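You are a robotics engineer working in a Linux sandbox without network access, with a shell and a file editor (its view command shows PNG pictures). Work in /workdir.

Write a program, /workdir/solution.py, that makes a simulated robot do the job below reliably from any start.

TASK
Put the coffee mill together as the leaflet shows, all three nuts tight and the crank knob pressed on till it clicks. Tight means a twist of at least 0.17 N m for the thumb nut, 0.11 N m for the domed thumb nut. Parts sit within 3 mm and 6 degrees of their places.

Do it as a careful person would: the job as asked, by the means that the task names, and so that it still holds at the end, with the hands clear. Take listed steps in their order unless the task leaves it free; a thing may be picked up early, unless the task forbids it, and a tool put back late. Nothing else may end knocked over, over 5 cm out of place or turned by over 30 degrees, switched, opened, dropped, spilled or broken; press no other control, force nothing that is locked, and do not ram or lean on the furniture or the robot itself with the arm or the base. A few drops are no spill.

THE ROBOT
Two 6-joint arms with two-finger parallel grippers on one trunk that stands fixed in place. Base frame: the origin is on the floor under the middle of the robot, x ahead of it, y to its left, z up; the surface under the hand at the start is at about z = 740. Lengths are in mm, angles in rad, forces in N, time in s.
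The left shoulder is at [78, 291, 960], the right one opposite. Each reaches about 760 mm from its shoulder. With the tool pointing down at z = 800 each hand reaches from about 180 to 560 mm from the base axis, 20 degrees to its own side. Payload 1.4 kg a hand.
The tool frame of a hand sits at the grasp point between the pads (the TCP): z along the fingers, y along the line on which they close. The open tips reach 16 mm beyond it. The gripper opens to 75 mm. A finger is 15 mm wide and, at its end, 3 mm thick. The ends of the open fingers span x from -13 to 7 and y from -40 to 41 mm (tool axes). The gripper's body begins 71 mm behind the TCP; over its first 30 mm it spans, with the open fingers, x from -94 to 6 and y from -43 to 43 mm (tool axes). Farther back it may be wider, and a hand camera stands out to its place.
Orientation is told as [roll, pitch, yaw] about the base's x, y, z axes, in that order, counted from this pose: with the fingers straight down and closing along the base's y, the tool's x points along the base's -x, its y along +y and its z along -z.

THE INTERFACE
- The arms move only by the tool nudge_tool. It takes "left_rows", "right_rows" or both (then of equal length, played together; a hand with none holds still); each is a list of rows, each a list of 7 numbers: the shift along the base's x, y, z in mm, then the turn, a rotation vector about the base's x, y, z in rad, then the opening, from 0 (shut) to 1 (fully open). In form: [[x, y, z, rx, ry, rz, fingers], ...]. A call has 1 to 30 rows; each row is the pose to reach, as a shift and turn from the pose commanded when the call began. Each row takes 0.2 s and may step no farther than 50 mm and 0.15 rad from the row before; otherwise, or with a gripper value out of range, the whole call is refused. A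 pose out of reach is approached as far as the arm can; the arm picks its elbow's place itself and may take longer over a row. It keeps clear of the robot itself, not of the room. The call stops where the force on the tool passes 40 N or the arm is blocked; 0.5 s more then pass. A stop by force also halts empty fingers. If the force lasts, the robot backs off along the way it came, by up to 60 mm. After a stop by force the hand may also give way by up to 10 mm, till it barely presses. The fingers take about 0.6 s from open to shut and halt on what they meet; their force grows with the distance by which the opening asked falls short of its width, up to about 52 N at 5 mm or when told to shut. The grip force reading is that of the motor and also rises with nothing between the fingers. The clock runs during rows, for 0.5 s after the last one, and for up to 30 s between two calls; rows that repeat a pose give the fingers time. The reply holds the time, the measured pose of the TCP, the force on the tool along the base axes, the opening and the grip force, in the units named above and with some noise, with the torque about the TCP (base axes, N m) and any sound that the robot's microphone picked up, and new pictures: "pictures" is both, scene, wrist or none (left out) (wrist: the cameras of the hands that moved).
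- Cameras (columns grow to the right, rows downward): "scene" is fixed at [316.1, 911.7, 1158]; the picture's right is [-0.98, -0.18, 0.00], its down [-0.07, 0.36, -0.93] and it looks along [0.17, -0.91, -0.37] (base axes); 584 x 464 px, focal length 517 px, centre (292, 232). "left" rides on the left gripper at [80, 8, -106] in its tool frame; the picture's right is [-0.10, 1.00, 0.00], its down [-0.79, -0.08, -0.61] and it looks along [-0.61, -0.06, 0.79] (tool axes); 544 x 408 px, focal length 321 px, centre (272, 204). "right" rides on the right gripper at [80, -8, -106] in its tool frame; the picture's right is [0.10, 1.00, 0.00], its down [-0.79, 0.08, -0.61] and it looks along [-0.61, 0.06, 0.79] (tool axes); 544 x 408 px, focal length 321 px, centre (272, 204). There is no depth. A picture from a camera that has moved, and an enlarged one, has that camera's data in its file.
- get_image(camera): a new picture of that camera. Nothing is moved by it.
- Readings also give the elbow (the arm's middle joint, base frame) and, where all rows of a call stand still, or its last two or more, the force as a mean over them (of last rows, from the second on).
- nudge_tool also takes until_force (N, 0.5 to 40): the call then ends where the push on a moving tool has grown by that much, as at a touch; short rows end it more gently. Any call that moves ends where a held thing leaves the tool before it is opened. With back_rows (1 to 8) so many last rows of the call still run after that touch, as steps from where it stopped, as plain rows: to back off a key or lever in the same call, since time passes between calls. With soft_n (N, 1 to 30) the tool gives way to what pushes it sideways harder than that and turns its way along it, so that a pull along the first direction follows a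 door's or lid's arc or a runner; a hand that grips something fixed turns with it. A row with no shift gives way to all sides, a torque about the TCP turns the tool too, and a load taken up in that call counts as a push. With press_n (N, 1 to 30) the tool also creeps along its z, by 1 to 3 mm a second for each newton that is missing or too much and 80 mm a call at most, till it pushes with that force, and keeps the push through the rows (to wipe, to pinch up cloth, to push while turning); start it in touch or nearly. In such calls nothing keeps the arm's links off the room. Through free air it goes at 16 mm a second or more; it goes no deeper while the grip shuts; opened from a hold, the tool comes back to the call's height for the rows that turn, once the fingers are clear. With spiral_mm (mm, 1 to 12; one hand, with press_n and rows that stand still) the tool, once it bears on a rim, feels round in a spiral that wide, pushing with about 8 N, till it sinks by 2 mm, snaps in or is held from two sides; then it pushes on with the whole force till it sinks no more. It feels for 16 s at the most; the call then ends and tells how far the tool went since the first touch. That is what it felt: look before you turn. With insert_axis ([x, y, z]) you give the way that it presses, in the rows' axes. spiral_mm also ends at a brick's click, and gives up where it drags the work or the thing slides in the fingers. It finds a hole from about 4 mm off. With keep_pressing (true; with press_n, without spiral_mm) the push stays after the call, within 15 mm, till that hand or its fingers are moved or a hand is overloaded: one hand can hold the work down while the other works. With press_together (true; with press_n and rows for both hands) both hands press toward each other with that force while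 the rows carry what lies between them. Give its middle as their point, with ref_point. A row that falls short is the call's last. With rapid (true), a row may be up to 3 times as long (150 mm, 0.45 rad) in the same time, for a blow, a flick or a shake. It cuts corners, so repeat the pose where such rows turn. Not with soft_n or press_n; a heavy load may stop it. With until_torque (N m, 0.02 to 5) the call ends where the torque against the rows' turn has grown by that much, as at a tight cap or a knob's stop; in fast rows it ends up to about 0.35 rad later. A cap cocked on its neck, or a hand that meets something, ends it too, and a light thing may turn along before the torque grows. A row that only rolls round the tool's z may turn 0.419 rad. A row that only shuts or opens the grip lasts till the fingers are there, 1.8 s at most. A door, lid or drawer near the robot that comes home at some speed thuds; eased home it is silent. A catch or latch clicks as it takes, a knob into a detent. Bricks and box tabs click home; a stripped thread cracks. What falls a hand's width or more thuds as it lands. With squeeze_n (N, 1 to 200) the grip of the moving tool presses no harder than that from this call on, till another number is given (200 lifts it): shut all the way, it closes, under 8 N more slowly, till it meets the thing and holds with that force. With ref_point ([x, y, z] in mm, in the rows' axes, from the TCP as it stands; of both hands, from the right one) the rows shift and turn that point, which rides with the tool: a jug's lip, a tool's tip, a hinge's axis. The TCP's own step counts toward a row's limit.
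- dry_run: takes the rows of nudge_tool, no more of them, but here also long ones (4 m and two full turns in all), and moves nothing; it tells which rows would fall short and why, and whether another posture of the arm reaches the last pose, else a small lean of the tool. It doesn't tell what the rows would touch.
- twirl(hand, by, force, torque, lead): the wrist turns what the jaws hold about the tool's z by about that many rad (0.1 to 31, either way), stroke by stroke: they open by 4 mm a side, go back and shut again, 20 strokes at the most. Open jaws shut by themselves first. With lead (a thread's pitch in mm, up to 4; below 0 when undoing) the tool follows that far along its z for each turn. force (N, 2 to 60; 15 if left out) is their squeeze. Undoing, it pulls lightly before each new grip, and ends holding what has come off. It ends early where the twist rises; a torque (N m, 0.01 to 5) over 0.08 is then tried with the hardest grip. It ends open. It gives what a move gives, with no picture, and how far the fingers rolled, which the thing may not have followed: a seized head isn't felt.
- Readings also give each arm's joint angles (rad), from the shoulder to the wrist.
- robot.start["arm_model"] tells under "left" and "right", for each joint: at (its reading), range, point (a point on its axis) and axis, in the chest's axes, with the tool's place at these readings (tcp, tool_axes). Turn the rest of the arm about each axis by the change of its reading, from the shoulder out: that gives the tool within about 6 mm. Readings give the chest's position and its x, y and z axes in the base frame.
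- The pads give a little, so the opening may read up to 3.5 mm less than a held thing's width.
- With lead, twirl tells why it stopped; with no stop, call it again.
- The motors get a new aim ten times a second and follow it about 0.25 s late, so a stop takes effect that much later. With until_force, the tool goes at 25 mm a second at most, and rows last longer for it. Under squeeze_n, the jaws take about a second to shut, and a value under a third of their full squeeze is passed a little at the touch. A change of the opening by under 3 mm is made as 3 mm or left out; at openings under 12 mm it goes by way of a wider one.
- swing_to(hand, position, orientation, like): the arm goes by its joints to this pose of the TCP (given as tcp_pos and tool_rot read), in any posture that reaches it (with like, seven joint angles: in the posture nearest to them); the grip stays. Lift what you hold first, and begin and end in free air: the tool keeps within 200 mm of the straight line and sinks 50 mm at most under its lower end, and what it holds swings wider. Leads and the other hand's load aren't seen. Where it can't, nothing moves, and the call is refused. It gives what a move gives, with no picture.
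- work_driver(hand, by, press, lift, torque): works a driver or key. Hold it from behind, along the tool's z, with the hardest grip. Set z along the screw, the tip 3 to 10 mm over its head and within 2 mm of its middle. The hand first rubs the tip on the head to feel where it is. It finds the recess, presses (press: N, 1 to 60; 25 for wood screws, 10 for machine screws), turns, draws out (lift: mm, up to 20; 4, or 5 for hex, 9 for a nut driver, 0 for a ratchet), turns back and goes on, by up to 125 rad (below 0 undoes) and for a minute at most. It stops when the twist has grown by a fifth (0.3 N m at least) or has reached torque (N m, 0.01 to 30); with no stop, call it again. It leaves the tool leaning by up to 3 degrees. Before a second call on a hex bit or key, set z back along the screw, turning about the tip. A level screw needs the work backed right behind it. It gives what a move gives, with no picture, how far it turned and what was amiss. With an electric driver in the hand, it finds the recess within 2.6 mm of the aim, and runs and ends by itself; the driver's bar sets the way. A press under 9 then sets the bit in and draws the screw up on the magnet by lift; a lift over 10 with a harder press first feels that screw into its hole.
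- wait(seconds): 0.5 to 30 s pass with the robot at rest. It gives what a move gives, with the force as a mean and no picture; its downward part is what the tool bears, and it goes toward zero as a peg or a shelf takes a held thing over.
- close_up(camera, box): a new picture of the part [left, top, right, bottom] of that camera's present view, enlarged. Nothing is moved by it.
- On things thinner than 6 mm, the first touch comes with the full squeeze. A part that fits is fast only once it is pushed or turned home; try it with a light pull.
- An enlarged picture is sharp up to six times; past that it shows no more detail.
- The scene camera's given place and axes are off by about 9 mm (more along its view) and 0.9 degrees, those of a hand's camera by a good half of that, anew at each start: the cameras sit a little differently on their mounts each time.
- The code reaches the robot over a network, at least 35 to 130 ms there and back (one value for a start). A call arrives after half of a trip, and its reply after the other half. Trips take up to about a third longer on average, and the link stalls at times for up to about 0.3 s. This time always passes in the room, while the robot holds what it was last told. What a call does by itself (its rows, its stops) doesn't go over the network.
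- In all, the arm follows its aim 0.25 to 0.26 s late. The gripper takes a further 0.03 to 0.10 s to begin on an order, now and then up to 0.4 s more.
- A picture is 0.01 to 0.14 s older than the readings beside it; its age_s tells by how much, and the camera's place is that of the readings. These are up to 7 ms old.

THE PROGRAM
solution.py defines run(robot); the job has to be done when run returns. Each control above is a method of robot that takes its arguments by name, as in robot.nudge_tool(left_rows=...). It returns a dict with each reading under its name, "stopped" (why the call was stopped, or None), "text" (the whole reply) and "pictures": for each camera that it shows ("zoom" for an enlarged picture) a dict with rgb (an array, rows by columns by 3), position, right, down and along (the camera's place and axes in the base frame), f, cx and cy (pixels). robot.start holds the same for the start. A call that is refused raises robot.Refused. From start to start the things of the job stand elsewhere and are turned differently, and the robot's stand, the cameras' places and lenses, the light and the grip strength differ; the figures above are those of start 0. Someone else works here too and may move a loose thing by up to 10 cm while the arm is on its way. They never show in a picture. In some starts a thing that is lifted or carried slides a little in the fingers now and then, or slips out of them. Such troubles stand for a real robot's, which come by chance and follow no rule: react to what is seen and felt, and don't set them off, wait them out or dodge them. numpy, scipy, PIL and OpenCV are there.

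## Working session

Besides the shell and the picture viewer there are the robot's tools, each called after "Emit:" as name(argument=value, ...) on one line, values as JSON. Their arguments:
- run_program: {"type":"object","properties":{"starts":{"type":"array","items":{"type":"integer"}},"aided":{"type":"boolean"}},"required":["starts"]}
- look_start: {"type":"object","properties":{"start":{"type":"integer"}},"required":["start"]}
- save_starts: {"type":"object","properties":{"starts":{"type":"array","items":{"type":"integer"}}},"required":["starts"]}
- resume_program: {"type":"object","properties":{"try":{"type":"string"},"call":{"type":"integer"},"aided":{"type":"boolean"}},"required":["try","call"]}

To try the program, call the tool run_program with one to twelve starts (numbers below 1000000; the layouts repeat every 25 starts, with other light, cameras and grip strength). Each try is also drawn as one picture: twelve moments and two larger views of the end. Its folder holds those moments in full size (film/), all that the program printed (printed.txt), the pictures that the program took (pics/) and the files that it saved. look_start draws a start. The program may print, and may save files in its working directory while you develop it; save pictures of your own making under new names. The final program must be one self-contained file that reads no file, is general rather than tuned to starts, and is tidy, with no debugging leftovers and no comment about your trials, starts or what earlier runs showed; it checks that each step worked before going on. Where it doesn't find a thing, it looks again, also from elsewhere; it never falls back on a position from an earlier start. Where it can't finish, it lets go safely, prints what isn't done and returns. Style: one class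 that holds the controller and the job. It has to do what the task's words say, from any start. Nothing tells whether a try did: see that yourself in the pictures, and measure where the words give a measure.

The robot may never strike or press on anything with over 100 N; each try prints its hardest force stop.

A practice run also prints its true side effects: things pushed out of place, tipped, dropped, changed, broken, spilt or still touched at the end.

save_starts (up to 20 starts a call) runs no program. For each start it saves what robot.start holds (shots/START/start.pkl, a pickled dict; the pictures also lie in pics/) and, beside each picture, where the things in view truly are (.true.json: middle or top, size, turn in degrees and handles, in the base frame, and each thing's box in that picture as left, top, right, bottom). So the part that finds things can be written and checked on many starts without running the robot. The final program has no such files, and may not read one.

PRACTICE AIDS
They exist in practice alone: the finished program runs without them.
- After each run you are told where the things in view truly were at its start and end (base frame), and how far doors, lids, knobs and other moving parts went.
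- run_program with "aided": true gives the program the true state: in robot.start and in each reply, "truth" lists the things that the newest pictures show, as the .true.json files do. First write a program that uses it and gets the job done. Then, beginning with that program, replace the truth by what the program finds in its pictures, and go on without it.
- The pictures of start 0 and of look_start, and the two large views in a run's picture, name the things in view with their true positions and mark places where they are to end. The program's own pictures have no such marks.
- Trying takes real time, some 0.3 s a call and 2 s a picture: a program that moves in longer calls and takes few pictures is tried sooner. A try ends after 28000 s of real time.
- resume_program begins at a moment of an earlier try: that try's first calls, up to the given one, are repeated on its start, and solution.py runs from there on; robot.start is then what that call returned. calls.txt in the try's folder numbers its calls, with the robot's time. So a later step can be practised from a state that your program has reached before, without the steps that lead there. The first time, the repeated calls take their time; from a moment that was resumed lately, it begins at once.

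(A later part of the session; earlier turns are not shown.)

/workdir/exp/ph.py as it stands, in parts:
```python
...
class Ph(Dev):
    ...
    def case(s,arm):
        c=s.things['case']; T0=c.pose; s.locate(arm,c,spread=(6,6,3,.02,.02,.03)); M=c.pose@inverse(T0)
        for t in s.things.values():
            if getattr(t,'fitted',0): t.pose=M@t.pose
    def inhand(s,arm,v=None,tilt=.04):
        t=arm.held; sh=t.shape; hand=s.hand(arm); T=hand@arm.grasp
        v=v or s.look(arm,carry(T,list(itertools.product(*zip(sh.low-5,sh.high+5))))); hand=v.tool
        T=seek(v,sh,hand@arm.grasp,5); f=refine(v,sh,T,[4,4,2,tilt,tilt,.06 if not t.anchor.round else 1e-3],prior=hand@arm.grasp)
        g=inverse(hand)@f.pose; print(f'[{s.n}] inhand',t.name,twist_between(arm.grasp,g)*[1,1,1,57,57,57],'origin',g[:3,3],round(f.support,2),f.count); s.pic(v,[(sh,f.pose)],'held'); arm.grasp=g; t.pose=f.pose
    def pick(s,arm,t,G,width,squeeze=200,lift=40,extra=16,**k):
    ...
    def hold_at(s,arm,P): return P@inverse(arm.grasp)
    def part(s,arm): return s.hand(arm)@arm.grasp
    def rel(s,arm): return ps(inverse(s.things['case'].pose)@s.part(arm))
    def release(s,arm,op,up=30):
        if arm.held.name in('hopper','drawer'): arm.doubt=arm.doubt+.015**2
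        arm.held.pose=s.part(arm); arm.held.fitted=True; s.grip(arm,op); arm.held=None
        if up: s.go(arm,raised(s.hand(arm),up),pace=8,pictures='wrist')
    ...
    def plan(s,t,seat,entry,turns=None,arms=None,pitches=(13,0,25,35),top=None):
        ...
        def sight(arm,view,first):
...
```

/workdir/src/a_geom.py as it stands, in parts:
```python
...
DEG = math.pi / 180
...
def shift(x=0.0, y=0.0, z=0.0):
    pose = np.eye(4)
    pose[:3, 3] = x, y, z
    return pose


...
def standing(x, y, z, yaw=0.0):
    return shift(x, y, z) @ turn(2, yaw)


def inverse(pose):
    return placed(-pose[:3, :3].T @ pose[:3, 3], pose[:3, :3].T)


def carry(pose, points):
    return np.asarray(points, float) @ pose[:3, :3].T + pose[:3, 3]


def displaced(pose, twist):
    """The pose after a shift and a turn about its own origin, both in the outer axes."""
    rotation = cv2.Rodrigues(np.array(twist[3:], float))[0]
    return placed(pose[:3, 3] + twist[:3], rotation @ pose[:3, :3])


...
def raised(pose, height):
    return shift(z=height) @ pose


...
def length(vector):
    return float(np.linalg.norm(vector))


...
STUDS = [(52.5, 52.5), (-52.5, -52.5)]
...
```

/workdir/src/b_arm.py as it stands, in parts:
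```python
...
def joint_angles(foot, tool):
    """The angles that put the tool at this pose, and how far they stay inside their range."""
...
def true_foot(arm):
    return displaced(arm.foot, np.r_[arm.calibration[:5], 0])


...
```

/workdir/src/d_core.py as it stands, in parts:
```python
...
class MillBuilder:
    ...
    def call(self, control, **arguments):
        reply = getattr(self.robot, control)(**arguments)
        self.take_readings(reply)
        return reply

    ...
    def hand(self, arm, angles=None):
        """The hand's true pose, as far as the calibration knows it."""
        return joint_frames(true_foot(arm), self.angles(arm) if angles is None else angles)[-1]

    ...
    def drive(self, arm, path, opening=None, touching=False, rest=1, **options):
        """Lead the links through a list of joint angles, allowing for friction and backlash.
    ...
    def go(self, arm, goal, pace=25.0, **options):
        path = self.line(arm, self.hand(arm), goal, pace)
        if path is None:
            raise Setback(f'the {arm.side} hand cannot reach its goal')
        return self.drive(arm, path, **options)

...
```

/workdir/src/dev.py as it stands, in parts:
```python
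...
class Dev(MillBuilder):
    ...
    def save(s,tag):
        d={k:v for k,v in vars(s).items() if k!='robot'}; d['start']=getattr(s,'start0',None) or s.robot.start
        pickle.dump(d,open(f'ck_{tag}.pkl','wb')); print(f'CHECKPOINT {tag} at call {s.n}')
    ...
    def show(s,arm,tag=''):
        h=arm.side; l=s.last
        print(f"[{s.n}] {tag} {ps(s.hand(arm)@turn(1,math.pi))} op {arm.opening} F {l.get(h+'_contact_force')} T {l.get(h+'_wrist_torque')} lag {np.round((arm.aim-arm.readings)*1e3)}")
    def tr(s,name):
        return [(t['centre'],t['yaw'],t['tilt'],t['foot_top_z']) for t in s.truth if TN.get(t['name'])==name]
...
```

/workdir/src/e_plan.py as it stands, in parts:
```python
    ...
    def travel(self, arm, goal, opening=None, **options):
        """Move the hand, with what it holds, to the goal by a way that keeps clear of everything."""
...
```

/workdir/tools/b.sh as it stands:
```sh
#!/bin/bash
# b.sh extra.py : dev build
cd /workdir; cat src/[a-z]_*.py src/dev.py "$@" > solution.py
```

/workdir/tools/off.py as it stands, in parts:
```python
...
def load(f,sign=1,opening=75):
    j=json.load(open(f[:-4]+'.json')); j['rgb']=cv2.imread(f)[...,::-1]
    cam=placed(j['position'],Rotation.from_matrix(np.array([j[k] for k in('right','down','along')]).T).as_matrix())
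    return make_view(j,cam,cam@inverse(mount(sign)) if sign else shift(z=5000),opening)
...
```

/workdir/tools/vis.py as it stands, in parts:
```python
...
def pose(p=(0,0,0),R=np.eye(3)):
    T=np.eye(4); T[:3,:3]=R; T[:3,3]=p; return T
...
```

Emit:
resume_program(try="024_start15", call=42, aided=true)

```text
start 15: the program ran to its end; ended at 209 s after 44 calls; force stops 0; side effects: cm hopper is still touched; picture: runs/025_start15/film.png
truly, at the start (base frame, mm): coffee mill case middle [403.0, 215.0, 794.0], turned -95.0 degrees; mill drawer middle [371.0, 45.0, 763.0], turned 80.0 degrees; grinding ring middle [530.0, 189.0, 752.0], turned 108.0 degrees; spindle middle [540.0, -4.0, 813.0], turned -69.0 degrees; hopper middle [543.0, 479.0, 760.0], turned -166.0 degrees; hopper lid middle [304.0, 375.0, 751.0], turned -161.0 degrees; bush middle [563.0, 85.0, 745.0], turned 85.0 degrees; setting wheel middle [254.0, 221.0, 744.0], turned -103.0 degrees; crank middle [233.0, 494.0, 750.0], turned 94.0 degrees; washer middle [492.0, -23.0, 774.0], turned -69.0 degrees; thumb nut middle [572.0, 265.0, 752.0], turned 134.0 degrees; thumb nut middle [287.0, 130.0, 752.0], turned 139.0 degrees; domed thumb nut middle [227.0, 63.0, 751.0], turned -16.0 degrees; crank knob middle [478.0, 75.0, 757.0], turned -169.0 degrees; bamboo peg middle [315.0, -105.0, 790.0], turned -90.0 degrees; bamboo peg middle [315.0, -149.0, 790.0], turned -90.0 degrees
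truly, at the end (base frame, mm): coffee mill case middle [403.0, 215.0, 794.0], turned -95.0 degrees; mill drawer middle [371.0, 45.0, 763.0], turned 80.0 degrees; grinding ring middle [403.0, 215.0, 830.0], turned -169.0 degrees; spindle middle [403.0, 215.0, 865.0], turned -9.0 degrees; hopper middle [402.0, 216.0, 885.0], turned 85.0 degrees; hopper lid middle [304.0, 375.0, 751.0], turned -161.0 degrees; bush middle [563.0, 85.0, 745.0], turned 85.0 degrees; crank middle [233.0, 494.0, 750.0], turned 94.0 degrees; washer middle [490.0, -22.0, 774.0], turned -68.0 degrees; thumb nut middle [572.0, 265.0, 752.0], turned 134.0 degrees; thumb nut middle [287.0, 130.0, 752.0], turned 139.0 degrees; domed thumb nut middle [227.0, 63.0, 751.0], turned -16.0 degrees; crank knob middle [478.0, 75.0, 757.0], turned -169.0 degrees; bamboo rail middle [265.0, -355.0, 751.0], turned -90.0 degrees; bamboo rail middle [323.0, -355.0, 751.0], turned -90.0 degrees; leaflet middle [709.0, 143.0, 873.0], turned -91.0 degrees
5
over (-0.5,2.7,110.6 yaw 179.7 tilt 0.3,-0.3)
   [62] nudge_tool None ['the left tool went since the first touch: [0.3, 0.4, -0.4]']
[62]  (422.5,242.4,893.1 yaw -43.9 tilt -20.7,19.6) op 3.8 F [-6.9, 4.5, 6.3] T [-0.18, 0.17, -0.11] lag [0. 0. 0. 0. 0. 0.]
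after (3.9,8.1,103.4 yaw -178.5 tilt -1.2,-4.8) 18.0 [([410.0, 214.0, 868.0], 86.0, 2, [845.0, 891.0])] [([403.0, 215.0, 794.0], -95.0, 0, [740.0, 848.0])]
[66] locate case (394.6,215.0,741.4 yaw -93.6 tilt 0.0,0.2) moved [ 0.72 -0.85  0.23] 0.98 56
[67] inhand hopper [ 0.68 -0.54 -0.04  0.97  1.39  0.35] origin [ 19.39 -37.1   45.07] 0.75 539
over (-0.2,-3.7,106.2 yaw 179.4 tilt -0.1,0.9)
   [69] nudge_tool None ['the left tool went since the first touch: [0.5, 0.2, 0.0]']
[69]  (417.0,242.9,877.6 yaw -43.9 tilt -18.0,18.9) op 3.6 F [1.1, 4.1, 6.1] T [-0.08, 0.03, -0.43] lag [0. 0. 0. 0. 0. 0.]
after (1.9,-1.7,88.0 yaw -179.8 tilt -0.2,-0.3) 19.099999999999994 [([404.0, 215.0, 850.0], 86.0, 0, [830.0, 870.0])] [([403.0, 215.0, 794.0], -94.0, 0, [740.0, 848.0])]
[73] locate case (392.9,212.3,742.4 yaw -94.1 tilt 0.0,0.8) moved [-1.62 -2.71  1.04] 0.98 51
[74] inhand hopper [-0.02  0.63  0.59 -0.83 -0.63  0.34] origin [ 19.36 -36.47  45.65] 0.74 551
over (2.1,-2.4,112.0 yaw -179.3 tilt 0.3,-0.0)
   [76] nudge_tool None ['the left tool went since the first touch: [-2.2, 1.8, -0.9]']
[76]  (413.7,244.9,893.8 yaw -45.0 tilt -19.3,22.1) op 3.6 F [-4.0, -1.4, 4.9] T [0.01, 0.28, 0.13] lag [0. 0. 0. 0. 0. 0.]
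after (0.6,-1.7,103.5 yaw 179.5 tilt -2.4,-3.5) 17.69999999999999 [([400.0, 213.0, 868.0], 84.0, 2, [845.0, 891.0])] [([403.0, 215.0, 794.0], -94.0, 0, [740.0, 848.0])]
[80] locate case (394.8,213.8,742.6 yaw -93.6 tilt -0.1,0.5) moved [1.82 1.59 0.19] 0.96 55
[81] inhand hopper [ 1.85 -0.53 -1.48  1.14  3.47  0.33] origin [ 21.22 -37.    44.18] 0.74 529
over (-0.4,-2.5,107.0 yaw 179.9 tilt 0.7,0.7)
   [83] nudge_tool stopped in row 3 (left hand): it sank and bears again, or is held from two sides; the commanded pose is now the measured one ['the left tool went since the first touch: [1.2, 0.9, -6.7]', 'stopped in row 3 (left hand): it sank and bears again, or is held from two sides; the commanded pose is now the measured one']
[83]  (418.4,242.8,883.2 yaw -42.6 tilt -21.1,20.6) op 3.6 F [0.0, 0.2, 0.8] T [-0.05, -0.02, -0.09] lag [0. 0. 0. 0. 0. 0.]
after (2.6,1.6,92.3 yaw -179.2 tilt -0.3,-1.2) 11.0 [([405.0, 214.0, 856.0], 86.0, 5, [830.0, 883.0])] [([403.0, 215.0, 794.0], -95.0, 0, [740.0, 848.0])]
```

```bash
cd /workdir && grep CHECK runs/025_start15/printed.txt
cat > exp/p9.py <<'E'
def tilted(P,w,th,h,p):
    ax=np.array([w[1],-w[0],0.])
    return displaced(P,np.r_[w[0]*p,w[1]*p,h,ax*th])
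def slide(s,a,P,w,th=10*DEG,d=4,far=6,back=2):
    """P: pose with the hole's mouth at the peg's top"""
    H=lambda h,p,t=th: s.hold_at(a,tilted(P,w,t,h,p))
    s.go(a,H(10,-back-2),pace=6); s.go(a,H(3,-back),pace=3); print('  over',s.rel(a))
    J=lambda *k: joint_angles(true_foot(a),H(*k))[0]
    s.drive(a,[J(h,-back) for h in np.linspace(3,-d,5)[1:]],touching=True); print('  down',s.rel(a)); s.show(a)
    s.drive(a,[J(-d,p) for p in np.linspace(-back,far,8)[1:]],touching=True); print('  slid',s.rel(a)); s.show(a)
    s.drive(a,[J(-d-2*u,far*(1-u*.5),th*(1-u)) for u in np.linspace(0,1,10)[1:]],touching=True); print('  straight',s.rel(a)); s.show(a)
    s.drive(a,[J(-d-2-2*u,far*.5*(1-u),0) for u in np.linspace(0,1,4)[1:]],touching=True); print('  end',s.rel(a)); s.show(a)
def run(robot):
    s=Ph.load(robot,'/workdir/runs/025_start15/ck_hopover.pkl'); L,R=s.arms; T=s.things; case=T['case']; a=L
    seat=standing(0,0,90,math.pi)
    at=lambda h,d=(0,0): s.hold_at(a,shift(*d)@case.pose@raised(seat,h))
    for d in [(0,0),(1,0),(0,1),(-1,0),(0,-1),(0,0)]:
        s.case(a); s.inhand(a); print('TRY',d)
        w=case.pose[:2,:2]@np.array([1,-1])/2**.5
        w=w*np.sign(w@(s.hand(a)[:2,3]-case.pose[:2,3]))
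        slide(s,a,shift(*d)@case.pose@raised(seat,17),w,th=8*DEG)
        s.call('get_image',camera='left'); print('RESULT',s.tr('hopper'),s.tr('case'))
        s.go(a,at(40),pace=4); s.go(a,at(30),pace=4)
E
tools/b.sh exp/ph.py exp/p9.py
```

```text
CHECKPOINT hopover at call 51
```

Emit:
resume_program(try="025_start15", call=51, aided=true)

```text
start 15: the program ran to its end; ended at 177 s after 66 calls; force stops 0; side effects: cm hopper is still touched; picture: runs/026_start15/film.png
truly, at the start (base frame, mm): coffee mill case middle [403.0, 215.0, 794.0], turned -95.0 degrees; mill drawer middle [371.0, 45.0, 763.0], turned 80.0 degrees; grinding ring middle [530.0, 189.0, 752.0], turned 108.0 degrees; spindle middle [540.0, -4.0, 813.0], turned -69.0 degrees; hopper middle [543.0, 479.0, 760.0], turned -166.0 degrees; hopper lid middle [304.0, 375.0, 751.0], turned -161.0 degrees; bush middle [563.0, 85.0, 745.0], turned 85.0 degrees; setting wheel middle [254.0, 221.0, 744.0], turned -103.0 degrees; crank middle [233.0, 494.0, 750.0], turned 94.0 degrees; washer middle [492.0, -23.0, 774.0], turned -69.0 degrees; thumb nut middle [572.0, 265.0, 752.0], turned 134.0 degrees; thumb nut middle [287.0, 130.0, 752.0], turned 139.0 degrees; domed thumb nut middle [227.0, 63.0, 751.0], turned -16.0 degrees; crank knob middle [478.0, 75.0, 757.0], turned -169.0 degrees; bamboo peg middle [315.0, -105.0, 790.0], turned -90.0 degrees; bamboo peg middle [315.0, -149.0, 790.0], turned -90.0 degrees
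truly, at the end (base frame, mm): coffee mill case middle [403.0, 215.0, 794.0], turned -95.0 degrees; mill drawer middle [371.0, 45.0, 763.0], turned 80.0 degrees; grinding ring middle [403.0, 215.0, 830.0], turned -169.0 degrees; spindle middle [403.0, 216.0, 865.0], turned -9.0 degrees; hopper middle [405.0, 215.0, 882.0], turned 87.0 degrees; hopper lid middle [304.0, 375.0, 751.0], turned -161.0 degrees; bush middle [563.0, 85.0, 745.0], turned 85.0 degrees; crank middle [233.0, 494.0, 750.0], turned 94.0 degrees; washer middle [490.0, -22.0, 774.0], turned -68.0 degrees; thumb nut middle [572.0, 265.0, 752.0], turned 134.0 degrees; thumb nut middle [287.0, 130.0, 752.0], turned 139.0 degrees; domed thumb nut middle [227.0, 63.0, 751.0], turned -16.0 degrees; crank knob middle [478.0, 75.0, 757.0], turned -169.0 degrees; bamboo rail middle [265.0, -355.0, 751.0], turned -90.0 degrees; bamboo rail middle [323.0, -355.0, 751.0], turned -90.0 degrees; leaflet middle [709.0, 143.0, 873.0], turned -91.0 degrees
.0,-1.3,100.7 yaw -179.8 tilt 0.0,0.1)
[92]  (418.1,245.1,888.9 yaw -44.7 tilt -14.9,17.6) op 3.8 F [5.4, 1.8, -1.9] T [0.02, 0.0, -0.11] lag [ -9. -19.  16. -17.   8.   5.]
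RESULT [([403.0, 215.0, 861.0], 86.0, 1, [840.0, 882.0])] [([403.0, 215.0, 794.0], -95.0, 0, [740.0, 848.0])]
[96] locate case (393.6,215.4,741.1 yaw -93.9 tilt 0.2,0.4) moved [0.45 0.31 0.05] 0.98 46
[97] inhand hopper [-0.35 -0.06  0.29 -0.29 -0.28 -0.39] origin [ 17.61 -36.53  45.32] 0.73 552
TRY (0, -1)
  over (1.6,-2.9,111.9 yaw -179.8 tilt 5.6,-5.6)
  down (2.2,-1.8,106.9 yaw -179.9 tilt 5.6,-5.8)
[100]  (412.4,237.9,900.1 yaw -46.5 tilt -20.4,12.8) op 3.8 F [-0.3, 2.2, 1.9] T [-0.08, 0.04, -0.03] lag [ -8.  24.  16. -20.  10.  -8.]
  slid (0.5,-0.2,105.5 yaw 179.6 tilt 4.6,-5.3)
[101]  (414.9,240.0,898.1 yaw -46.8 tilt -19.7,13.7) op 3.8 F [-8.4, -0.3, -1.8] T [0.04, -0.05, 0.04] lag [  6.  25. -18.  -4.  12.  -7.]
  straight (0.2,-0.1,105.6 yaw 179.9 tilt -0.3,-0.1)
[102]  (419.7,244.4,893.8 yaw -45.1 tilt -14.7,17.9) op 3.8 F [-8.0, -0.7, -0.9] T [-0.01, -0.06, 0.01] lag [  7.  29. -15.  -3.  -1.  -6.]
  end (0.3,0.1,106.2 yaw 180.0 tilt -0.4,-0.1)
[103]  (419.8,244.3,894.4 yaw -45.0 tilt -14.8,17.9) op 3.6 F [6.0, 3.6, 2.1] T [-0.15, 0.08, -0.19] lag [-12. -12.  28. -34.  19.  11.]
RESULT [([405.0, 214.0, 868.0], 85.0, 1, [846.0, 890.0])] [([403.0, 215.0, 794.0], -95.0, 0, [740.0, 848.0])]
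[107] locate case (393.2,214.5,742.3 yaw -93.5 tilt 0.1,0.6) moved [-0.38 -0.9   1.18] 0.9 69
[108] inhand hopper [-0.06 -0.05 -0.16  0.29 -0.23  0.08] origin [ 17.55 -36.58  45.17] 0.7 553
TRY (0, 0)
  over (0.8,-2.3,112.4 yaw 180.0 tilt 5.7,-5.7)
  down (0.9,-2.7,105.6 yaw -179.9 tilt 5.7,-5.6)
[111]  (411.1,238.7,899.9 yaw -46.0 tilt -20.3,12.3) op 3.8 F [0.4, 1.3, 1.2] T [0.15, -0.01, 0.02] lag [ -8.  20.  15. -21. -12.   5.]
  slid (-1.3,-1.5,104.2 yaw -179.8 tilt 5.0,-4.9)
[112]  (413.0,241.3,897.9 yaw -45.6 tilt -19.7,12.9) op 3.6 F [-6.9, -1.2, -2.3] T [0.05, 0.04, 0.11] lag [  9.  23. -21.  -4.   2. -17.]
  straight (-2.1,-1.4,101.0 yaw 180.0 tilt 0.1,0.4)
[113]  (418.2,246.0,890.3 yaw -44.4 tilt -14.5,17.2) op 3.6 F [-8.5, -1.6, -4.6] T [0.15, -0.11, -0.01] lag [  7.  19. -20.   3.  -8.  -6.]
  end (-1.1,-1.3,99.9 yaw 179.9 tilt 0.1,0.1)
[114]  (418.0,245.0,889.4 yaw -44.5 tilt -14.8,17.2) op 3.8 F [7.2, 1.7, -0.9] T [0.04, 0.03, -0.15] lag [ -8. -19.  12. -16.   9.  10.]
RESULT [([403.0, 215.0, 861.0], 86.0, 1, [840.0, 882.0])] [([403.0, 215.0, 794.0], -95.0, 0, [740.0, 848.0])]
```

```bash
cd /workdir && cut -c1-200 runs/026_start15/printed.txt
```

```text
[52] locate case (393.7,216.2,740.8 yaw -93.8 tilt 0.1,0.1) moved [-0.63 -0.15 -0.32] 0.98 46
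[53] inhand hopper [ 0.03  0.06 -0.12 -0.32 -0.03  0.08] origin [ 17.85 -36.4   45.29] 0.72 554
TRY (0, 0)
  over (0.5,-3.8,113.4 yaw -179.9 tilt 4.7,-5.2)
  down (-0.7,-1.1,106.9 yaw -179.8 tilt 5.2,-5.8)
[56]  (413.3,241.3,899.7 yaw -46.4 tilt -20.4,13.4) op 3.8 F [-0.6, 1.1, 2.5] T [0.07, 0.02, -0.06] lag [-18.  21.  18. -21.  20.  12.]
  slid (-1.8,-0.6,103.2 yaw 179.8 tilt 4.5,-4.9)
[57]  (414.9,242.7,895.4 yaw -46.7 tilt -19.4,14.0) op 3.8 F [-8.0, -1.3, -4.5] T [0.06, -0.1, 0.04] lag [  1.  17. -18.  -3.  15.  -5.]
  straight (-1.5,-0.9,102.7 yaw 179.8 tilt -0.7,0.3)
[58]  (419.3,246.5,890.3 yaw -45.1 tilt -14.4,18.4) op 3.8 F [-7.5, -1.9, -3.6] T [0.12, -0.12, 0.02] lag [  0.  20. -17.  -1.   8.  -1.]
  end (-0.6,-0.8,101.3 yaw -179.9 tilt -0.8,0.0)
[59]  (419.1,245.9,889.0 yaw -44.9 tilt -14.7,18.5) op 3.8 F [7.4, 0.9, -1.1] T [0.01, 0.07, -0.1] lag [-17. -18.  13. -17.  25.  12.]
RESULT [([404.0, 216.0, 862.0], 86.0, 1, [840.0, 883.0])] [([403.0, 215.0, 794.0], -95.0, 0, [740.0, 848.0])]
[63] locate case (393.9,214.6,741.0 yaw -93.8 tilt 0.2,0.4) moved [ 0.21 -1.58  0.2 ] 0.98 49
[64] inhand hopper [-0.13 -0.2   0.05  0.22 -0.1   0.03] origin [ 17.72 -36.6   45.34] 0.77 554
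TRY (1, 0)
  over (0.3,-0.8,113.1 yaw -179.9 tilt 5.3,-5.5)
  down (-0.2,-1.8,107.1 yaw -179.8 tilt 5.3,-5.4)
[67]  (413.4,239.9,899.9 yaw -46.3 tilt -20.1,13.2) op 3.8 F [-0.7, 3.0, 1.8] T [-0.03, 0.04, -0.07] lag [-15.  21.  20. -29.  16.   9.]
  slid (-2.7,-1.3,102.7 yaw 179.6 tilt 4.9,-4.7)
[68]  (415.0,242.4,895.2 yaw -46.6 tilt -19.2,13.7) op 3.8 F [-7.7, -2.0, -3.7] T [0.02, -0.06, 0.03] lag [  3.  18. -20.  -7.   9.  -3.]
  straight (-2.4,-1.4,101.8 yaw 179.8 tilt -0.3,0.6)
[69]  (419.6,246.4,889.6 yaw -45.0 tilt -14.1,18.1) op 3.8 F [-8.7, -2.0, -3.2] T [0.11, -0.09, 0.04] lag [  3.  19. -17.  -5.   0.   0.]
  end (-2.1,-1.1,102.2 yaw 180.0 tilt -0.3,0.5)
[70]  (419.7,246.2,890.0 yaw -44.8 tilt -14.2,18.1) op 3.8 F [6.2, 1.2, 0.2] T [-0.02, 0.03, -0.17] lag [-16. -21.  23. -34.  21.  15.]
RESULT [([404.0, 216.0, 863.0], 86.0, 2, [841.0, 885.0])] [([403.0, 215.0, 794.0], -95.0, 0, [740.0, 848.0])]
[74] locate case (394.2,214.3,741.1 yaw -93.8 tilt 0.2,0.5) moved [ 0.28 -0.29  0.08] 0.98 49
[75] inhand hopper [-0.03 -0.    0.05  0.12 -0.09  0.1 ] origin [ 17.69 -36.6   45.39] 0.77 555
TRY (0, 1)
  over (-0.5,-2.4,111.0 yaw -179.9 tilt 5.3,-5.6)
  down (-0.5,-1.9,106.9 yaw -179.9 tilt 5.3,-5.7)
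[78]  (413.3,240.1,900.0 yaw -46.3 tilt -20.3,13.2) op 3.8 F [-0.5, 1.7, 2.4] T [-0.02, 0.0, -0.06] lag [-14.  22.  17. -22.  18.  10.]
  slid (-2.7,-1.6,103.2 yaw 179.8 tilt 4.8,-4.8)
[79]  (414.7,242.4,895.7 yaw -46.4 tilt -19.4,13.6) op 3.8 F [-8.2, -0.4, -4.0] T [0.03, -0.12, 0.05] lag [  5.  19. -19.  -5.   9.  -8.]
  straight (-2.5,-1.9,101.8 yaw 179.9 tilt -0.4,0.2)
[80]  (418.9,246.5,889.9 yaw -44.8 tilt -14.5,18.0) op 3.8 F [-8.6, -2.6, -3.5] T [0.08, -0.13, 0.04] lag [  4.  24. -25.   5.   1.  -5.]
  end (-1.9,-1.8,101.3 yaw 179.9 tilt -0.4,0.1)
[81]  (418.9,246.0,889.4 yaw -44.8 tilt -14.7,18.1) op 3.8 F [6.4, 0.6, -1.2] T [0.02, 0.01, -0.1] lag [-13. -15.  12. -19.  20.  13.]
RESULT [([404.0, 216.0, 862.0], 86.0, 1, [840.0, 883.0])] [([403.0, 215.0, 794.0], -95.0, 0, [740.0, 848.0])]
[85] locate case (393.1,215.1,741.0 yaw -94.3 tilt 0.2,0.5) moved [-1.06  0.78 -0.08] 0.91 65
[86] inhand hopper [ 0.27  0.13 -0.36  0.25  0.09  0.23] origin [ 17.96 -36.46  45.03] 0.75 554
TRY (-1, 0)
  over (2.0,-4.1,111.5 yaw -179.9 tilt 5.3,-5.5)
  down (1.4,-3.5,106.7 yaw 179.9 tilt 5.5,-5.7)
[89]  (410.5,238.4,899.7 yaw -46.7 tilt -20.5,13.1) op 3.8 F [0.0, 1.2, 2.7] T [-0.13, 0.08, 0.01] lag [ -8.  23.  17. -23.  13.  -4.]
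  slid (-2.2,-1.3,102.8 yaw 179.7 tilt 5.1,-5.0)
[90]  (413.7,242.1,895.4 yaw -46.8 tilt -19.7,13.5) op 3.8 F [-8.1, -1.0, -3.2] T [0.02, -0.07, 0.03] lag [  6.  17. -19.  -1.   5.  -5.]
  straight (-1.7,-1.4,101.1 yaw -179.8 tilt -0.3,0.2)
[91]  (418.0,246.0,889.1 yaw -44.7 tilt -14.8,17.9) op 3.8 F [-7.1, -1.5, -3.4] T [0.11, -0.12, 0.05] lag [  4.  21. -24.  10.  -3.  -9.]
  end (-1.0,-1.3,100.7 yaw -179.8 tilt 0.0,0.1)
[92]  (418.1,245.1,888.9 yaw -44.7 tilt -14.9,17.6) op 3.8 F [5.4, 1.8, -1.9] T [0.02, 0.0, -0.11] lag [ -9. -19.  16. -17.   8.   5.]
RESULT [([403.0, 215.0, 861.0], 86.0, 1, [840.0, 882.0])] [([403.0, 215.0, 794.0], -95.0, 0, [740.0, 848.0])]
[96] locate case (393.6,215.4,741.1 yaw -93.9 tilt 0.2,0.4) moved [0.45 0.31 0.05] 0.98 46
[97] inhand hopper [-0.35 -0.06  0.29 -0.29 -0.28 -0.39] origin [ 17.61 -36.53  45.32] 0.73 552
TRY (0, -1)
  over (1.6,-2.9,111.9 yaw -179.8 tilt 5.6,-5.6)
  down (2.2,-1.8,106.9 yaw -179.9 tilt 5.6,-5.8)
[100]  (412.4,237.9,900.1 yaw -46.5 tilt -20.4,12.8) op 3.8 F [-0.3, 2.2, 1.9] T [-0.08, 0.04, -0.03] lag [ -8.  24.  16. -20.  10.  -8.]
  slid (0.5,-0.2,105.5 yaw 179.6 tilt 4.6,-5.3)
[101]  (414.9,240.0,898.1 yaw -46.8 tilt -19.7,13.7) op 3.8 F [-8.4, -0.3, -1.8] T [0.04, -0.05, 0.04] lag [  6.  25. -18.  -4.  12.  -7.]
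  straight (0.2,-0.1,105.6 yaw 179.9 tilt -0.3,-0.1)
[102]  (419.7,244.4,893.8 yaw -45.1 tilt -14.7,17.9) op 3.8 F [-8.0, -0.7, -0.9] T [-0.01, -0.06, 0.01] lag [  7.  29. -15.  -3.  -1.  -6.]
  end (0.3,0.1,106.2 yaw 180.0 tilt -0.4,-0.1)
[103]  (419.8,244.3,894.4 yaw -45.0 tilt -14.8,17.9) op 3.6 F [6.0, 3.6, 2.1] T [-0.15, 0.08, -0.19] lag [-12. -12.  28. -34.  19.  11.]
RESULT [([405.0, 214.0, 868.0], 85.0, 1, [846.0, 890.0])] [([403.0, 215.0, 794.0], -95.0, 0, [740.0, 848.0])]
[107] locate case (393.2,214.5,742.3 yaw -93.5 tilt 0.1,0.6) moved [-0.38 -0.9   1.18] 0.9 69
[108] inhand hopper [-0.06 -0.05 -0.16  0.29 -0.23  0.08] origin [ 17.55 -36.58  45.17] 0.7 553
TRY (0, 0)
  over (0.8,-2.3,112.4 yaw 180.0 tilt 5.7,-5.7)
  down (0.9,-2.7,105.6 yaw -179.9 tilt 5.7,-5.6)
[111]  (411.1,238.7,899.9 yaw -46.0 tilt -20.3,12.3) op 3.8 F [0.4, 1.3, 1.2] T [0.15, -0.01, 0.02] lag [ -8.  20.  15. -21. -12.   5.]
  slid (-1.3,-1.5,104.2 yaw -179.8 tilt 5.0,-4.9)
[112]  (413.0,241.3,897.9 yaw -45.6 tilt -19.7,12.9) op 3.6 F [-6.9, -1.2, -2.3] T [0.05, 0.04, 0.11] lag [  9.  23. -21.  -4.   2. -17.]
  straight (-2.1,-1.4,101.0 yaw 180.0 tilt 0.1,0.4)
[113]  (418.2,246.0,890.3 yaw -44.4 tilt -14.5,17.2) op 3.6 F [-8.5, -1.6, -4.6] T [0.15, -0.11, -0.01] lag [  7.  19. -20.   3.  -8.  -6.]
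  end (-1.1,-1.3,99.9 yaw 179.9 tilt 0.1,0.1)
[114]  (418.0,245.0,889.4 yaw -44.5 tilt -14.8,17.2) op 3.8 F [7.2, 1.7, -0.9] T [0.04, 0.03, -0.15] lag [ -8. -19.  12. -16.   9.  10.]
RESULT [([403.0, 215.0, 861.0], 86.0, 1, [840.0, 882.0])] [([403.0, 215.0, 794.0], -95.0, 0, [740.0, 848.0])]
```

```bash
cd /workdir
sed -n '1,/^def run/p' exp/p9.py | sed '$d' > exp/slide.py
cat > exp/p10.py <<'E'
def run(robot):
    s=Ph.load(robot,'/workdir/runs/025_start15/ck_hopover.pkl'); L,R=s.arms; T=s.things; case=T['case']; a=L
    seat=standing(0,0,90,math.pi)
    at=lambda h,d=(0,0): s.hold_at(a,shift(*d)@case.pose@raised(seat,h))
    for d in [(-1,1.5),(-1,1.5),(0,0)]:
        s.case(a); s.inhand(a); print('TRY',d)
        w=case.pose[:2,:2]@np.array([1,-1])/2**.5
        w=w*np.sign(w@(s.hand(a)[:2,3]-case.pose[:2,3]))
        slide(s,a,shift(*d)@case.pose@raised(seat,17),w,th=8*DEG)
        if (inverse(case.pose)@s.part(a))[2,3]<104: break
        s.go(a,at(40),pace=4); s.go(a,at(30),pace=4)
    s.go(a,at(-3,d),pace=3,touching=True); print(s.rel(a)); s.release(a,16); print(s.tr('hopper')); T['hopper'].pose=case.pose@seat; s.save('hopper')
    nut=min(('nut','nut2'),key=lambda n:T[n].pose[0,3]); stud=min(STUDS,key=lambda p:length(carry(case.pose,(*p,0))[:2]-(60,300)))
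    t=T[nut]; a,Gn,seat=s.plan(t,shift(*stud,93),15,arms=[L],pitches=(0,)); s.pick(a,t,Gn,22)
    s.travel(a,at(30)); s.seat=seat; s.save('nutover')
    for k,d in enumerate([(0,0),(1,0),(0,1),(-1,0),(0,-1)]*2):
        s.case(a); s.inhand(a); print('TRY',d,k)
        w=s.hand(a)[:2,0 if k<5 else 1]; w=w/length(w)
        slide(s,a,shift(*d)@case.pose@raised(seat,14),w,th=10*DEG,back=3)
        s.call('get_image',camera='left'); print('RESULT',s.tr('nut'),s.tr('case'))
        s.go(a,at(35),pace=4); s.go(a,at(28),pace=4)
E
tools/b.sh exp/ph.py exp/slide.py exp/p10.py
```

```text
(no output)
```

Emit:
resume_program(try="025_start15", call=51, aided=true)

```text
start 15: the program ran to its end; ended at 263 s after 129 calls; force stops 0; side effects: cm nut1 is still touched; picture: runs/027_start15/film.png
truly, at the start (base frame, mm): coffee mill case middle [403.0, 215.0, 794.0], turned -95.0 degrees; mill drawer middle [371.0, 45.0, 763.0], turned 80.0 degrees; grinding ring middle [530.0, 189.0, 752.0], turned 108.0 degrees; spindle middle [540.0, -4.0, 813.0], turned -69.0 degrees; hopper middle [543.0, 479.0, 760.0], turned -166.0 degrees; hopper lid middle [304.0, 375.0, 751.0], turned -161.0 degrees; bush middle [563.0, 85.0, 745.0], turned 85.0 degrees; setting wheel middle [254.0, 221.0, 744.0], turned -103.0 degrees; crank middle [233.0, 494.0, 750.0], turned 94.0 degrees; washer middle [492.0, -23.0, 774.0], turned -69.0 degrees; thumb nut middle [572.0, 265.0, 752.0], turned 134.0 degrees; thumb nut middle [287.0, 130.0, 752.0], turned 139.0 degrees; domed thumb nut middle [227.0, 63.0, 751.0], turned -16.0 degrees; crank knob middle [478.0, 75.0, 757.0], turned -169.0 degrees; bamboo peg middle [315.0, -105.0, 790.0], turned -90.0 degrees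; bamboo peg middle [315.0, -149.0, 790.0], turned -90.0 degrees
truly, at the end (base frame, mm): coffee mill case middle [402.0, 215.0, 794.0], turned -95.0 degrees; mill drawer middle [371.0, 45.0, 763.0], turned 80.0 degrees; grinding ring middle [402.0, 215.0, 830.0], turned -169.0 degrees; spindle middle [402.0, 216.0, 865.0], turned -9.0 degrees; hopper middle [402.0, 215.0, 850.0], turned 86.0 degrees; hopper lid middle [304.0, 375.0, 751.0], turned -161.0 degrees; bush middle [563.0, 85.0, 745.0], turned 85.0 degrees; crank middle [233.0, 494.0, 750.0], turned 94.0 degrees; washer middle [490.0, -22.0, 774.0], turned -68.0 degrees; thumb nut middle [572.0, 265.0, 752.0], turned 134.0 degrees; thumb nut middle [357.0, 270.0, 876.0], turned -110.0 degrees; domed thumb nut middle [227.0, 63.0, 751.0], turned -16.0 degrees; crank knob middle [478.0, 75.0, 757.0], turned -169.0 degrees; bamboo rail middle [265.0, -355.0, 751.0], turned -90.0 degrees; bamboo rail middle [323.0, -355.0, 751.0], turned -90.0 degrees; drainer base middle [475.0, -355.0, 753.0], turned -90.0 degrees
,105.1 yaw -15.1 tilt -0.3,-0.9)
[155]  (347.4,273.4,875.0 yaw 25.9 tilt -0.6,0.6) op 20.2 F [-4.4, 1.6, 2.9] T [-0.05, 0.0, -0.04] lag [ -9.  29.  -6. -19.  18.  11.]
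RESULT [([358.0, 272.0, 860.0], -110.0, 1, [848.0, 872.0])] [([402.0, 215.0, 794.0], -95.0, 0, [740.0, 848.0])]
[159] locate case (391.8,214.8,742.6 yaw -94.1 tilt 0.2,0.1) moved [-0.08 -0.3   1.39] 0.69 419
[160] inhand nut2 [ 0.    0.01  0.   -0.09  0.03  0.  ] origin [ 1.71 -0.11 28.5 ] 0.95 193
TRY (-1, 0) 8
  over (-50.6,-50.5,111.2 yaw -15.1 tilt 8.7,4.5)
  down (-50.2,-50.7,104.4 yaw -14.9 tilt 8.7,4.8)
[163]  (348.8,265.1,875.3 yaw 26.0 tilt 4.3,-8.8) op 20.2 F [-0.3, 0.6, 2.1] T [0.06, 0.05, -0.05] lag [ -7.  13.  19. -15. -11.   7.]
  slid (-54.2,-54.4,103.4 yaw -14.9 tilt 8.6,4.5)
[164]  (345.1,269.4,874.3 yaw 26.0 tilt 3.9,-8.7) op 20.2 F [6.9, -2.7, -1.0] T [0.07, 0.02, 0.08] lag [ 15. -20.  14.  -6.  11. -16.]
  straight (-54.0,-53.3,101.9 yaw -14.7 tilt 0.0,-0.1)
[165]  (344.3,273.6,873.2 yaw 26.2 tilt -0.0,0.2) op 20.2 F [6.7, -1.3, -0.5] T [0.05, 0.03, 0.06] lag [  9. -23.  20. -14.  -7. -14.]
  end (-53.0,-53.3,100.4 yaw -15.0 tilt -0.1,-0.2)
[166]  (344.1,272.6,871.6 yaw 25.9 tilt -0.1,0.3) op 20.2 F [-6.7, 3.0, -0.9] T [-0.03, -0.06, -0.06] lag [ -9.  17. -14. -12.  -4.  10.]
RESULT [([355.0, 271.0, 856.0], -110.0, 1, [844.0, 868.0])] [([402.0, 215.0, 794.0], -95.0, 0, [740.0, 848.0])]
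[170] locate case (391.6,214.3,742.2 yaw -94.1 tilt 0.3,0.3) moved [-0.12 -0.5  -0.4 ] 0.74 400
[171] inhand nut2 [ 0.05  0.01 -0.02 -0.    0.09 -0.  ] origin [ 1.76 -0.1  28.48] 0.96 193
TRY (0, -1) 9
  over (-48.9,-50.7,111.0 yaw -14.8 tilt 8.6,4.8)
  down (-48.9,-50.4,104.3 yaw -14.8 tilt 8.6,4.7)
[174]  (349.0,263.9,874.6 yaw 26.0 tilt 4.1,-8.6) op 20.2 F [-0.1, -0.7, 2.5] T [0.11, 0.05, 0.05] lag [  6.  18.  13. -11. -11.  -8.]
  slid (-54.6,-54.0,103.7 yaw -14.7 tilt 8.5,4.7)
[175]  (345.9,269.8,874.0 yaw 26.1 tilt 4.1,-8.5) op 20.2 F [6.4, -3.1, -0.6] T [0.05, 0.02, 0.05] lag [ 11. -20.  15.  -9.  14. -14.]
  straight (-53.9,-53.6,99.9 yaw -14.9 tilt 0.3,-0.2)
[176]  (344.1,273.4,870.6 yaw 26.0 tilt -0.1,0.1) op 20.2 F [6.9, -1.7, -0.9] T [0.06, 0.04, 0.07] lag [  9. -20.   8.  -3. -11. -11.]
  end (-53.2,-53.2,99.5 yaw -14.9 tilt 0.2,0.2)
[177]  (344.5,272.6,870.2 yaw 26.0 tilt 0.2,0.2) op 20.2 F [-4.4, 2.2, 0.3] T [-0.05, -0.04, -0.06] lag [ -9.  14. -13. -15. -10.   8.]
RESULT [([355.0, 271.0, 855.0], -110.0, 1, [843.0, 867.0])] [([402.0, 215.0, 794.0], -95.0, 0, [740.0, 848.0])]
```

```bash
cd /workdir && grep -vE '^\[[0-9]+\]  \(' runs/027_start15/printed.txt | cut -c1-170
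```

```text
[52] locate case (393.4,216.9,740.9 yaw -94.1 tilt -0.1,-0.2) moved [-0.92  0.49 -0.21] 0.98 45
[53] inhand hopper [ 0.05  0.09 -0.17 -0.32 -0.02  0.09] origin [ 17.87 -36.37  45.24] 0.74 554
TRY (-1, 1.5)
  over (-0.5,-4.8,112.8 yaw 179.8 tilt 4.6,-5.3)
  down (-0.3,-3.2,106.9 yaw 179.8 tilt 4.5,-5.4)
  slid (-1.9,-0.1,103.4 yaw 179.8 tilt 4.1,-5.0)
  straight (-1.4,-0.4,103.8 yaw 180.0 tilt -1.1,0.3)
  end (-1.3,-0.8,102.0 yaw 180.0 tilt -1.1,0.1)
(-1.2,0.3,97.0 yaw -180.0 tilt -1.1,-0.3)
[([402.0, 215.0, 850.0], 86.0, 0, [830.0, 870.0])]
CHECKPOINT hopper at call 62
plan nut2 (np.float64(11.981031935459285), 'left', 0, 345)
[64] locate nut2 (276.4,132.5,738.7 yaw 139.8 tilt 0.2,-0.0) moved [-2.45  2.5  -1.27] 0.86 198
   at grasp [ 0.53  0.83  0.57 -0.29  0.03  0.19]
[67] gripped (277.0,132.2,767.8 yaw -85.2 tilt -0.2,0.0) op 20.4 F [1.6, 0.1, 3.4] T [0.0, 0.1, -0.01] lag [-8. 15. 10. -8.  7.  8.]
[69] inhand nut2 [ 1.25  0.46 -0.4   0.28  0.05  0.  ] origin [ 1.57 -0.3  28.67] 0.93 196
CHECKPOINT nutover at call 70
[71] locate case (391.9,214.7,742.1 yaw -94.3 tilt 0.3,0.2) moved [-1.55 -2.19  1.15] 0.71 391
[72] inhand nut2 [ 0.19  0.04 -0.23 -0.17  0.05  0.  ] origin [ 1.76 -0.26 28.44] 0.94 193
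TRY (0, 0) 0
  over (-55.2,-48.8,109.1 yaw -14.7 tilt -4.7,8.4)
  down (-54.6,-49.1,104.8 yaw -14.8 tilt -4.6,8.3)
  slid (-53.4,-50.8,106.1 yaw -15.0 tilt -4.5,7.2)
  straight (-52.1,-53.3,99.8 yaw -15.2 tilt 0.2,0.2)
  end (-52.3,-53.7,98.8 yaw -15.0 tilt 0.2,0.2)
RESULT [([355.0, 271.0, 854.0], -110.0, 0, [842.0, 866.0])] [([403.0, 215.0, 794.0], -95.0, 0, [740.0, 848.0])]
[82] locate case (392.2,215.8,741.1 yaw -93.9 tilt 0.4,0.0) moved [ 0.29  1.18 -1.  ] 0.68 376
[83] inhand nut2 [-0.05  0.06  0.03 -0.15 -0.09 -0.  ] origin [ 1.72 -0.2  28.47] 0.94 194
TRY (1, 0) 1
  over (-54.8,-48.3,109.9 yaw -14.8 tilt -4.7,8.4)
  down (-54.5,-47.8,105.3 yaw -15.0 tilt -4.8,8.2)
  slid (-53.3,-48.5,106.5 yaw -15.2 tilt -4.7,6.9)
  straight (-53.1,-47.5,106.4 yaw -15.0 tilt 0.2,-1.2)
  end (-53.1,-47.8,105.3 yaw -15.1 tilt 0.2,-1.0)
RESULT [([361.0, 272.0, 860.0], -110.0, 1, [848.0, 872.0])] [([403.0, 215.0, 794.0], -94.0, 0, [740.0, 848.0])]
[93] locate case (392.1,215.3,742.1 yaw -94.0 tilt 0.2,0.0) moved [-0.05 -0.59  1.04] 0.71 420
[94] inhand nut2 [ 0.01  0.02  0.04 -0.23  0.17  0.  ] origin [ 1.73 -0.18 28.51] 0.95 196
TRY (0, 1) 2
  over (-55.1,-49.0,111.1 yaw -15.1 tilt -4.7,8.4)
  down (-55.9,-50.2,104.8 yaw -14.9 tilt -5.1,8.4)
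  slid (-52.2,-55.1,102.7 yaw -15.1 tilt -4.9,8.1)
  straight (-52.3,-53.7,100.2 yaw -15.1 tilt -0.2,-0.2)
  end (-52.6,-53.3,99.9 yaw -15.2 tilt -0.1,-0.0)
RESULT [([355.0, 271.0, 855.0], -110.0, 0, [843.0, 867.0])] [([403.0, 215.0, 794.0], -95.0, 0, [740.0, 848.0])]
[104] locate case (392.1,215.8,741.1 yaw -93.9 tilt 0.3,-0.1) moved [ 0.01  0.58 -1.04] 0.68 363
[105] inhand nut2 [-0.01  0.01 -0.01  0.01 -0.09  0.  ] origin [ 1.72 -0.17 28.49] 0.95 194
TRY (-1, 0) 3
  over (-54.2,-49.6,110.7 yaw -15.0 tilt -4.8,8.2)
  down (-54.2,-50.1,105.3 yaw -15.1 tilt -4.8,8.2)
  slid (-51.6,-55.0,104.2 yaw -15.3 tilt -4.7,7.8)
  straight (-51.8,-53.8,100.8 yaw -15.1 tilt -0.2,-0.3)
  end (-52.1,-53.7,99.9 yaw -15.0 tilt 0.1,-0.1)
RESULT [([355.0, 271.0, 854.0], -110.0, 0, [842.0, 866.0])] [([402.0, 215.0, 794.0], -94.0, 0, [740.0, 848.0])]
[115] locate case (391.8,215.6,742.3 yaw -93.9 tilt 0.2,-0.2) moved [-0.34 -0.21  1.21] 0.71 407
[116] inhand nut2 [ 0.03  0.01 -0.01  0.02  0.06 -0.  ] origin [ 1.75 -0.16 28.48] 0.94 196
TRY (0, -1) 4
  over (-54.2,-48.9,110.8 yaw -15.2 tilt -5.0,8.4)
  down (-53.4,-49.7,104.5 yaw -15.1 tilt -5.0,8.5)
  slid (-52.4,-50.0,105.4 yaw -15.0 tilt -4.9,6.9)
  straight (-51.7,-50.0,105.2 yaw -15.1 tilt 0.1,-1.3)
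  end (-51.4,-49.9,104.1 yaw -15.3 tilt 0.1,-0.8)
RESULT [([357.0, 270.0, 860.0], -110.0, 1, [848.0, 872.0])] [([402.0, 215.0, 794.0], -94.0, 0, [740.0, 848.0])]
[126] locate case (391.8,216.1,740.9 yaw -93.7 tilt 0.4,-0.1) moved [ 0.01  0.5  -1.37] 0.7 379
[127] inhand nut2 [-0.    0.06 -0.03 -0.12 -0.11  0.  ] origin [ 1.75 -0.1  28.45] 0.94 193
TRY (0, 0) 5
  over (-49.3,-49.4,110.1 yaw -14.9 tilt 8.5,4.5)
  down (-49.6,-50.8,105.2 yaw -14.9 tilt 8.5,4.8)
  slid (-53.8,-53.8,104.0 yaw -14.9 tilt 8.4,4.7)
  straight (-52.8,-53.6,101.0 yaw -14.9 tilt -0.3,-0.0)
  end (-52.3,-53.1,99.1 yaw -15.0 tilt -0.3,0.2)
RESULT [([355.0, 271.0, 853.0], -109.0, 1, [841.0, 865.0])] [([403.0, 215.0, 794.0], -94.0, 0, [740.0, 848.0])]
[137] locate case (391.7,214.9,742.5 yaw -94.1 tilt 0.2,0.1) moved [-0.12 -1.19  1.52] 0.7 418
[138] inhand nut2 [-0.05 -0.02  0.04  0.03 -0.04 -0.  ] origin [ 1.7  -0.11 28.49] 0.95 193
TRY (1, 0) 6
  over (-49.8,-48.8,111.5 yaw -14.9 tilt 8.4,4.8)
  down (-50.0,-49.5,103.8 yaw -14.8 tilt 8.7,4.9)
  slid (-54.5,-51.4,105.3 yaw -14.7 tilt 8.2,4.5)
  straight (-53.8,-53.2,100.1 yaw -15.2 tilt -0.3,0.0)
  end (-53.2,-53.0,99.4 yaw -15.2 tilt -0.3,0.1)
RESULT [([355.0, 272.0, 855.0], -110.0, 1, [843.0, 867.0])] [([403.0, 215.0, 794.0], -94.0, 0, [740.0, 848.0])]
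[148] locate case (391.8,215.1,741.2 yaw -94.0 tilt 0.4,0.2) moved [ 0.19  0.19 -1.21] 0.7 363
[149] inhand nut2 [ 0.01  0.    0.01 -0.02 -0.    0.  ] origin [ 1.71 -0.11 28.5 ] 0.95 193
TRY (0, 1) 7
  over (-50.2,-50.8,110.0 yaw -14.8 tilt 8.6,4.5)
  down (-51.5,-49.9,105.4 yaw -14.9 tilt 8.6,4.7)
  slid (-54.7,-50.4,106.4 yaw -14.8 tilt 8.3,3.6)
  straight (-53.7,-49.5,106.4 yaw -15.0 tilt -0.3,-0.9)
  end (-53.5,-50.2,105.1 yaw -15.1 tilt -0.3,-0.9)
RESULT [([358.0, 272.0, 860.0], -110.0, 1, [848.0, 872.0])] [([402.0, 215.0, 794.0], -95.0, 0, [740.0, 848.0])]
[159] locate case (391.8,214.8,742.6 yaw -94.1 tilt 0.2,0.1) moved [-0.08 -0.3   1.39] 0.69 419
[160] inhand nut2 [ 0.    0.01  0.   -0.09  0.03  0.  ] origin [ 1.71 -0.11 28.5 ] 0.95 193
TRY (-1, 0) 8
  over (-50.6,-50.5,111.2 yaw -15.1 tilt 8.7,4.5)
  down (-50.2,-50.7,104.4 yaw -14.9 tilt 8.7,4.8)
  slid (-54.2,-54.4,103.4 yaw -14.9 tilt 8.6,4.5)
  straight (-54.0,-53.3,101.9 yaw -14.7 tilt 0.0,-0.1)
  end (-53.0,-53.3,100.4 yaw -15.0 tilt -0.1,-0.2)
RESULT [([355.0, 271.0, 856.0], -110.0, 1, [844.0, 868.0])] [([402.0, 215.0, 794.0], -95.0, 0, [740.0, 848.0])]
[170] locate case (391.6,214.3,742.2 yaw -94.1 tilt 0.3,0.3) moved [-0.12 -0.5  -0.4 ] 0.74 400
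[171] inhand nut2 [ 0.05  0.01 -0.02 -0.    0.09 -0.  ] origin [ 1.76 -0.1  28.48] 0.96 193
TRY (0, -1) 9
  over (-48.9,-50.7,111.0 yaw -14.8 tilt 8.6,4.8)
  down (-48.9,-50.4,104.3 yaw -14.8 tilt 8.6,4.7)
  slid (-54.6,-54.0,103.7 yaw -14.7 tilt 8.5,4.7)
  straight (-53.9,-53.6,99.9 yaw -14.9 tilt 0.3,-0.2)
  end (-53.2,-53.2,99.5 yaw -14.9 tilt 0.2,0.2)
RESULT [([355.0, 271.0, 855.0], -110.0, 1, [843.0, 867.0])] [([402.0, 215.0, 794.0], -95.0, 0, [740.0, 848.0])]
```

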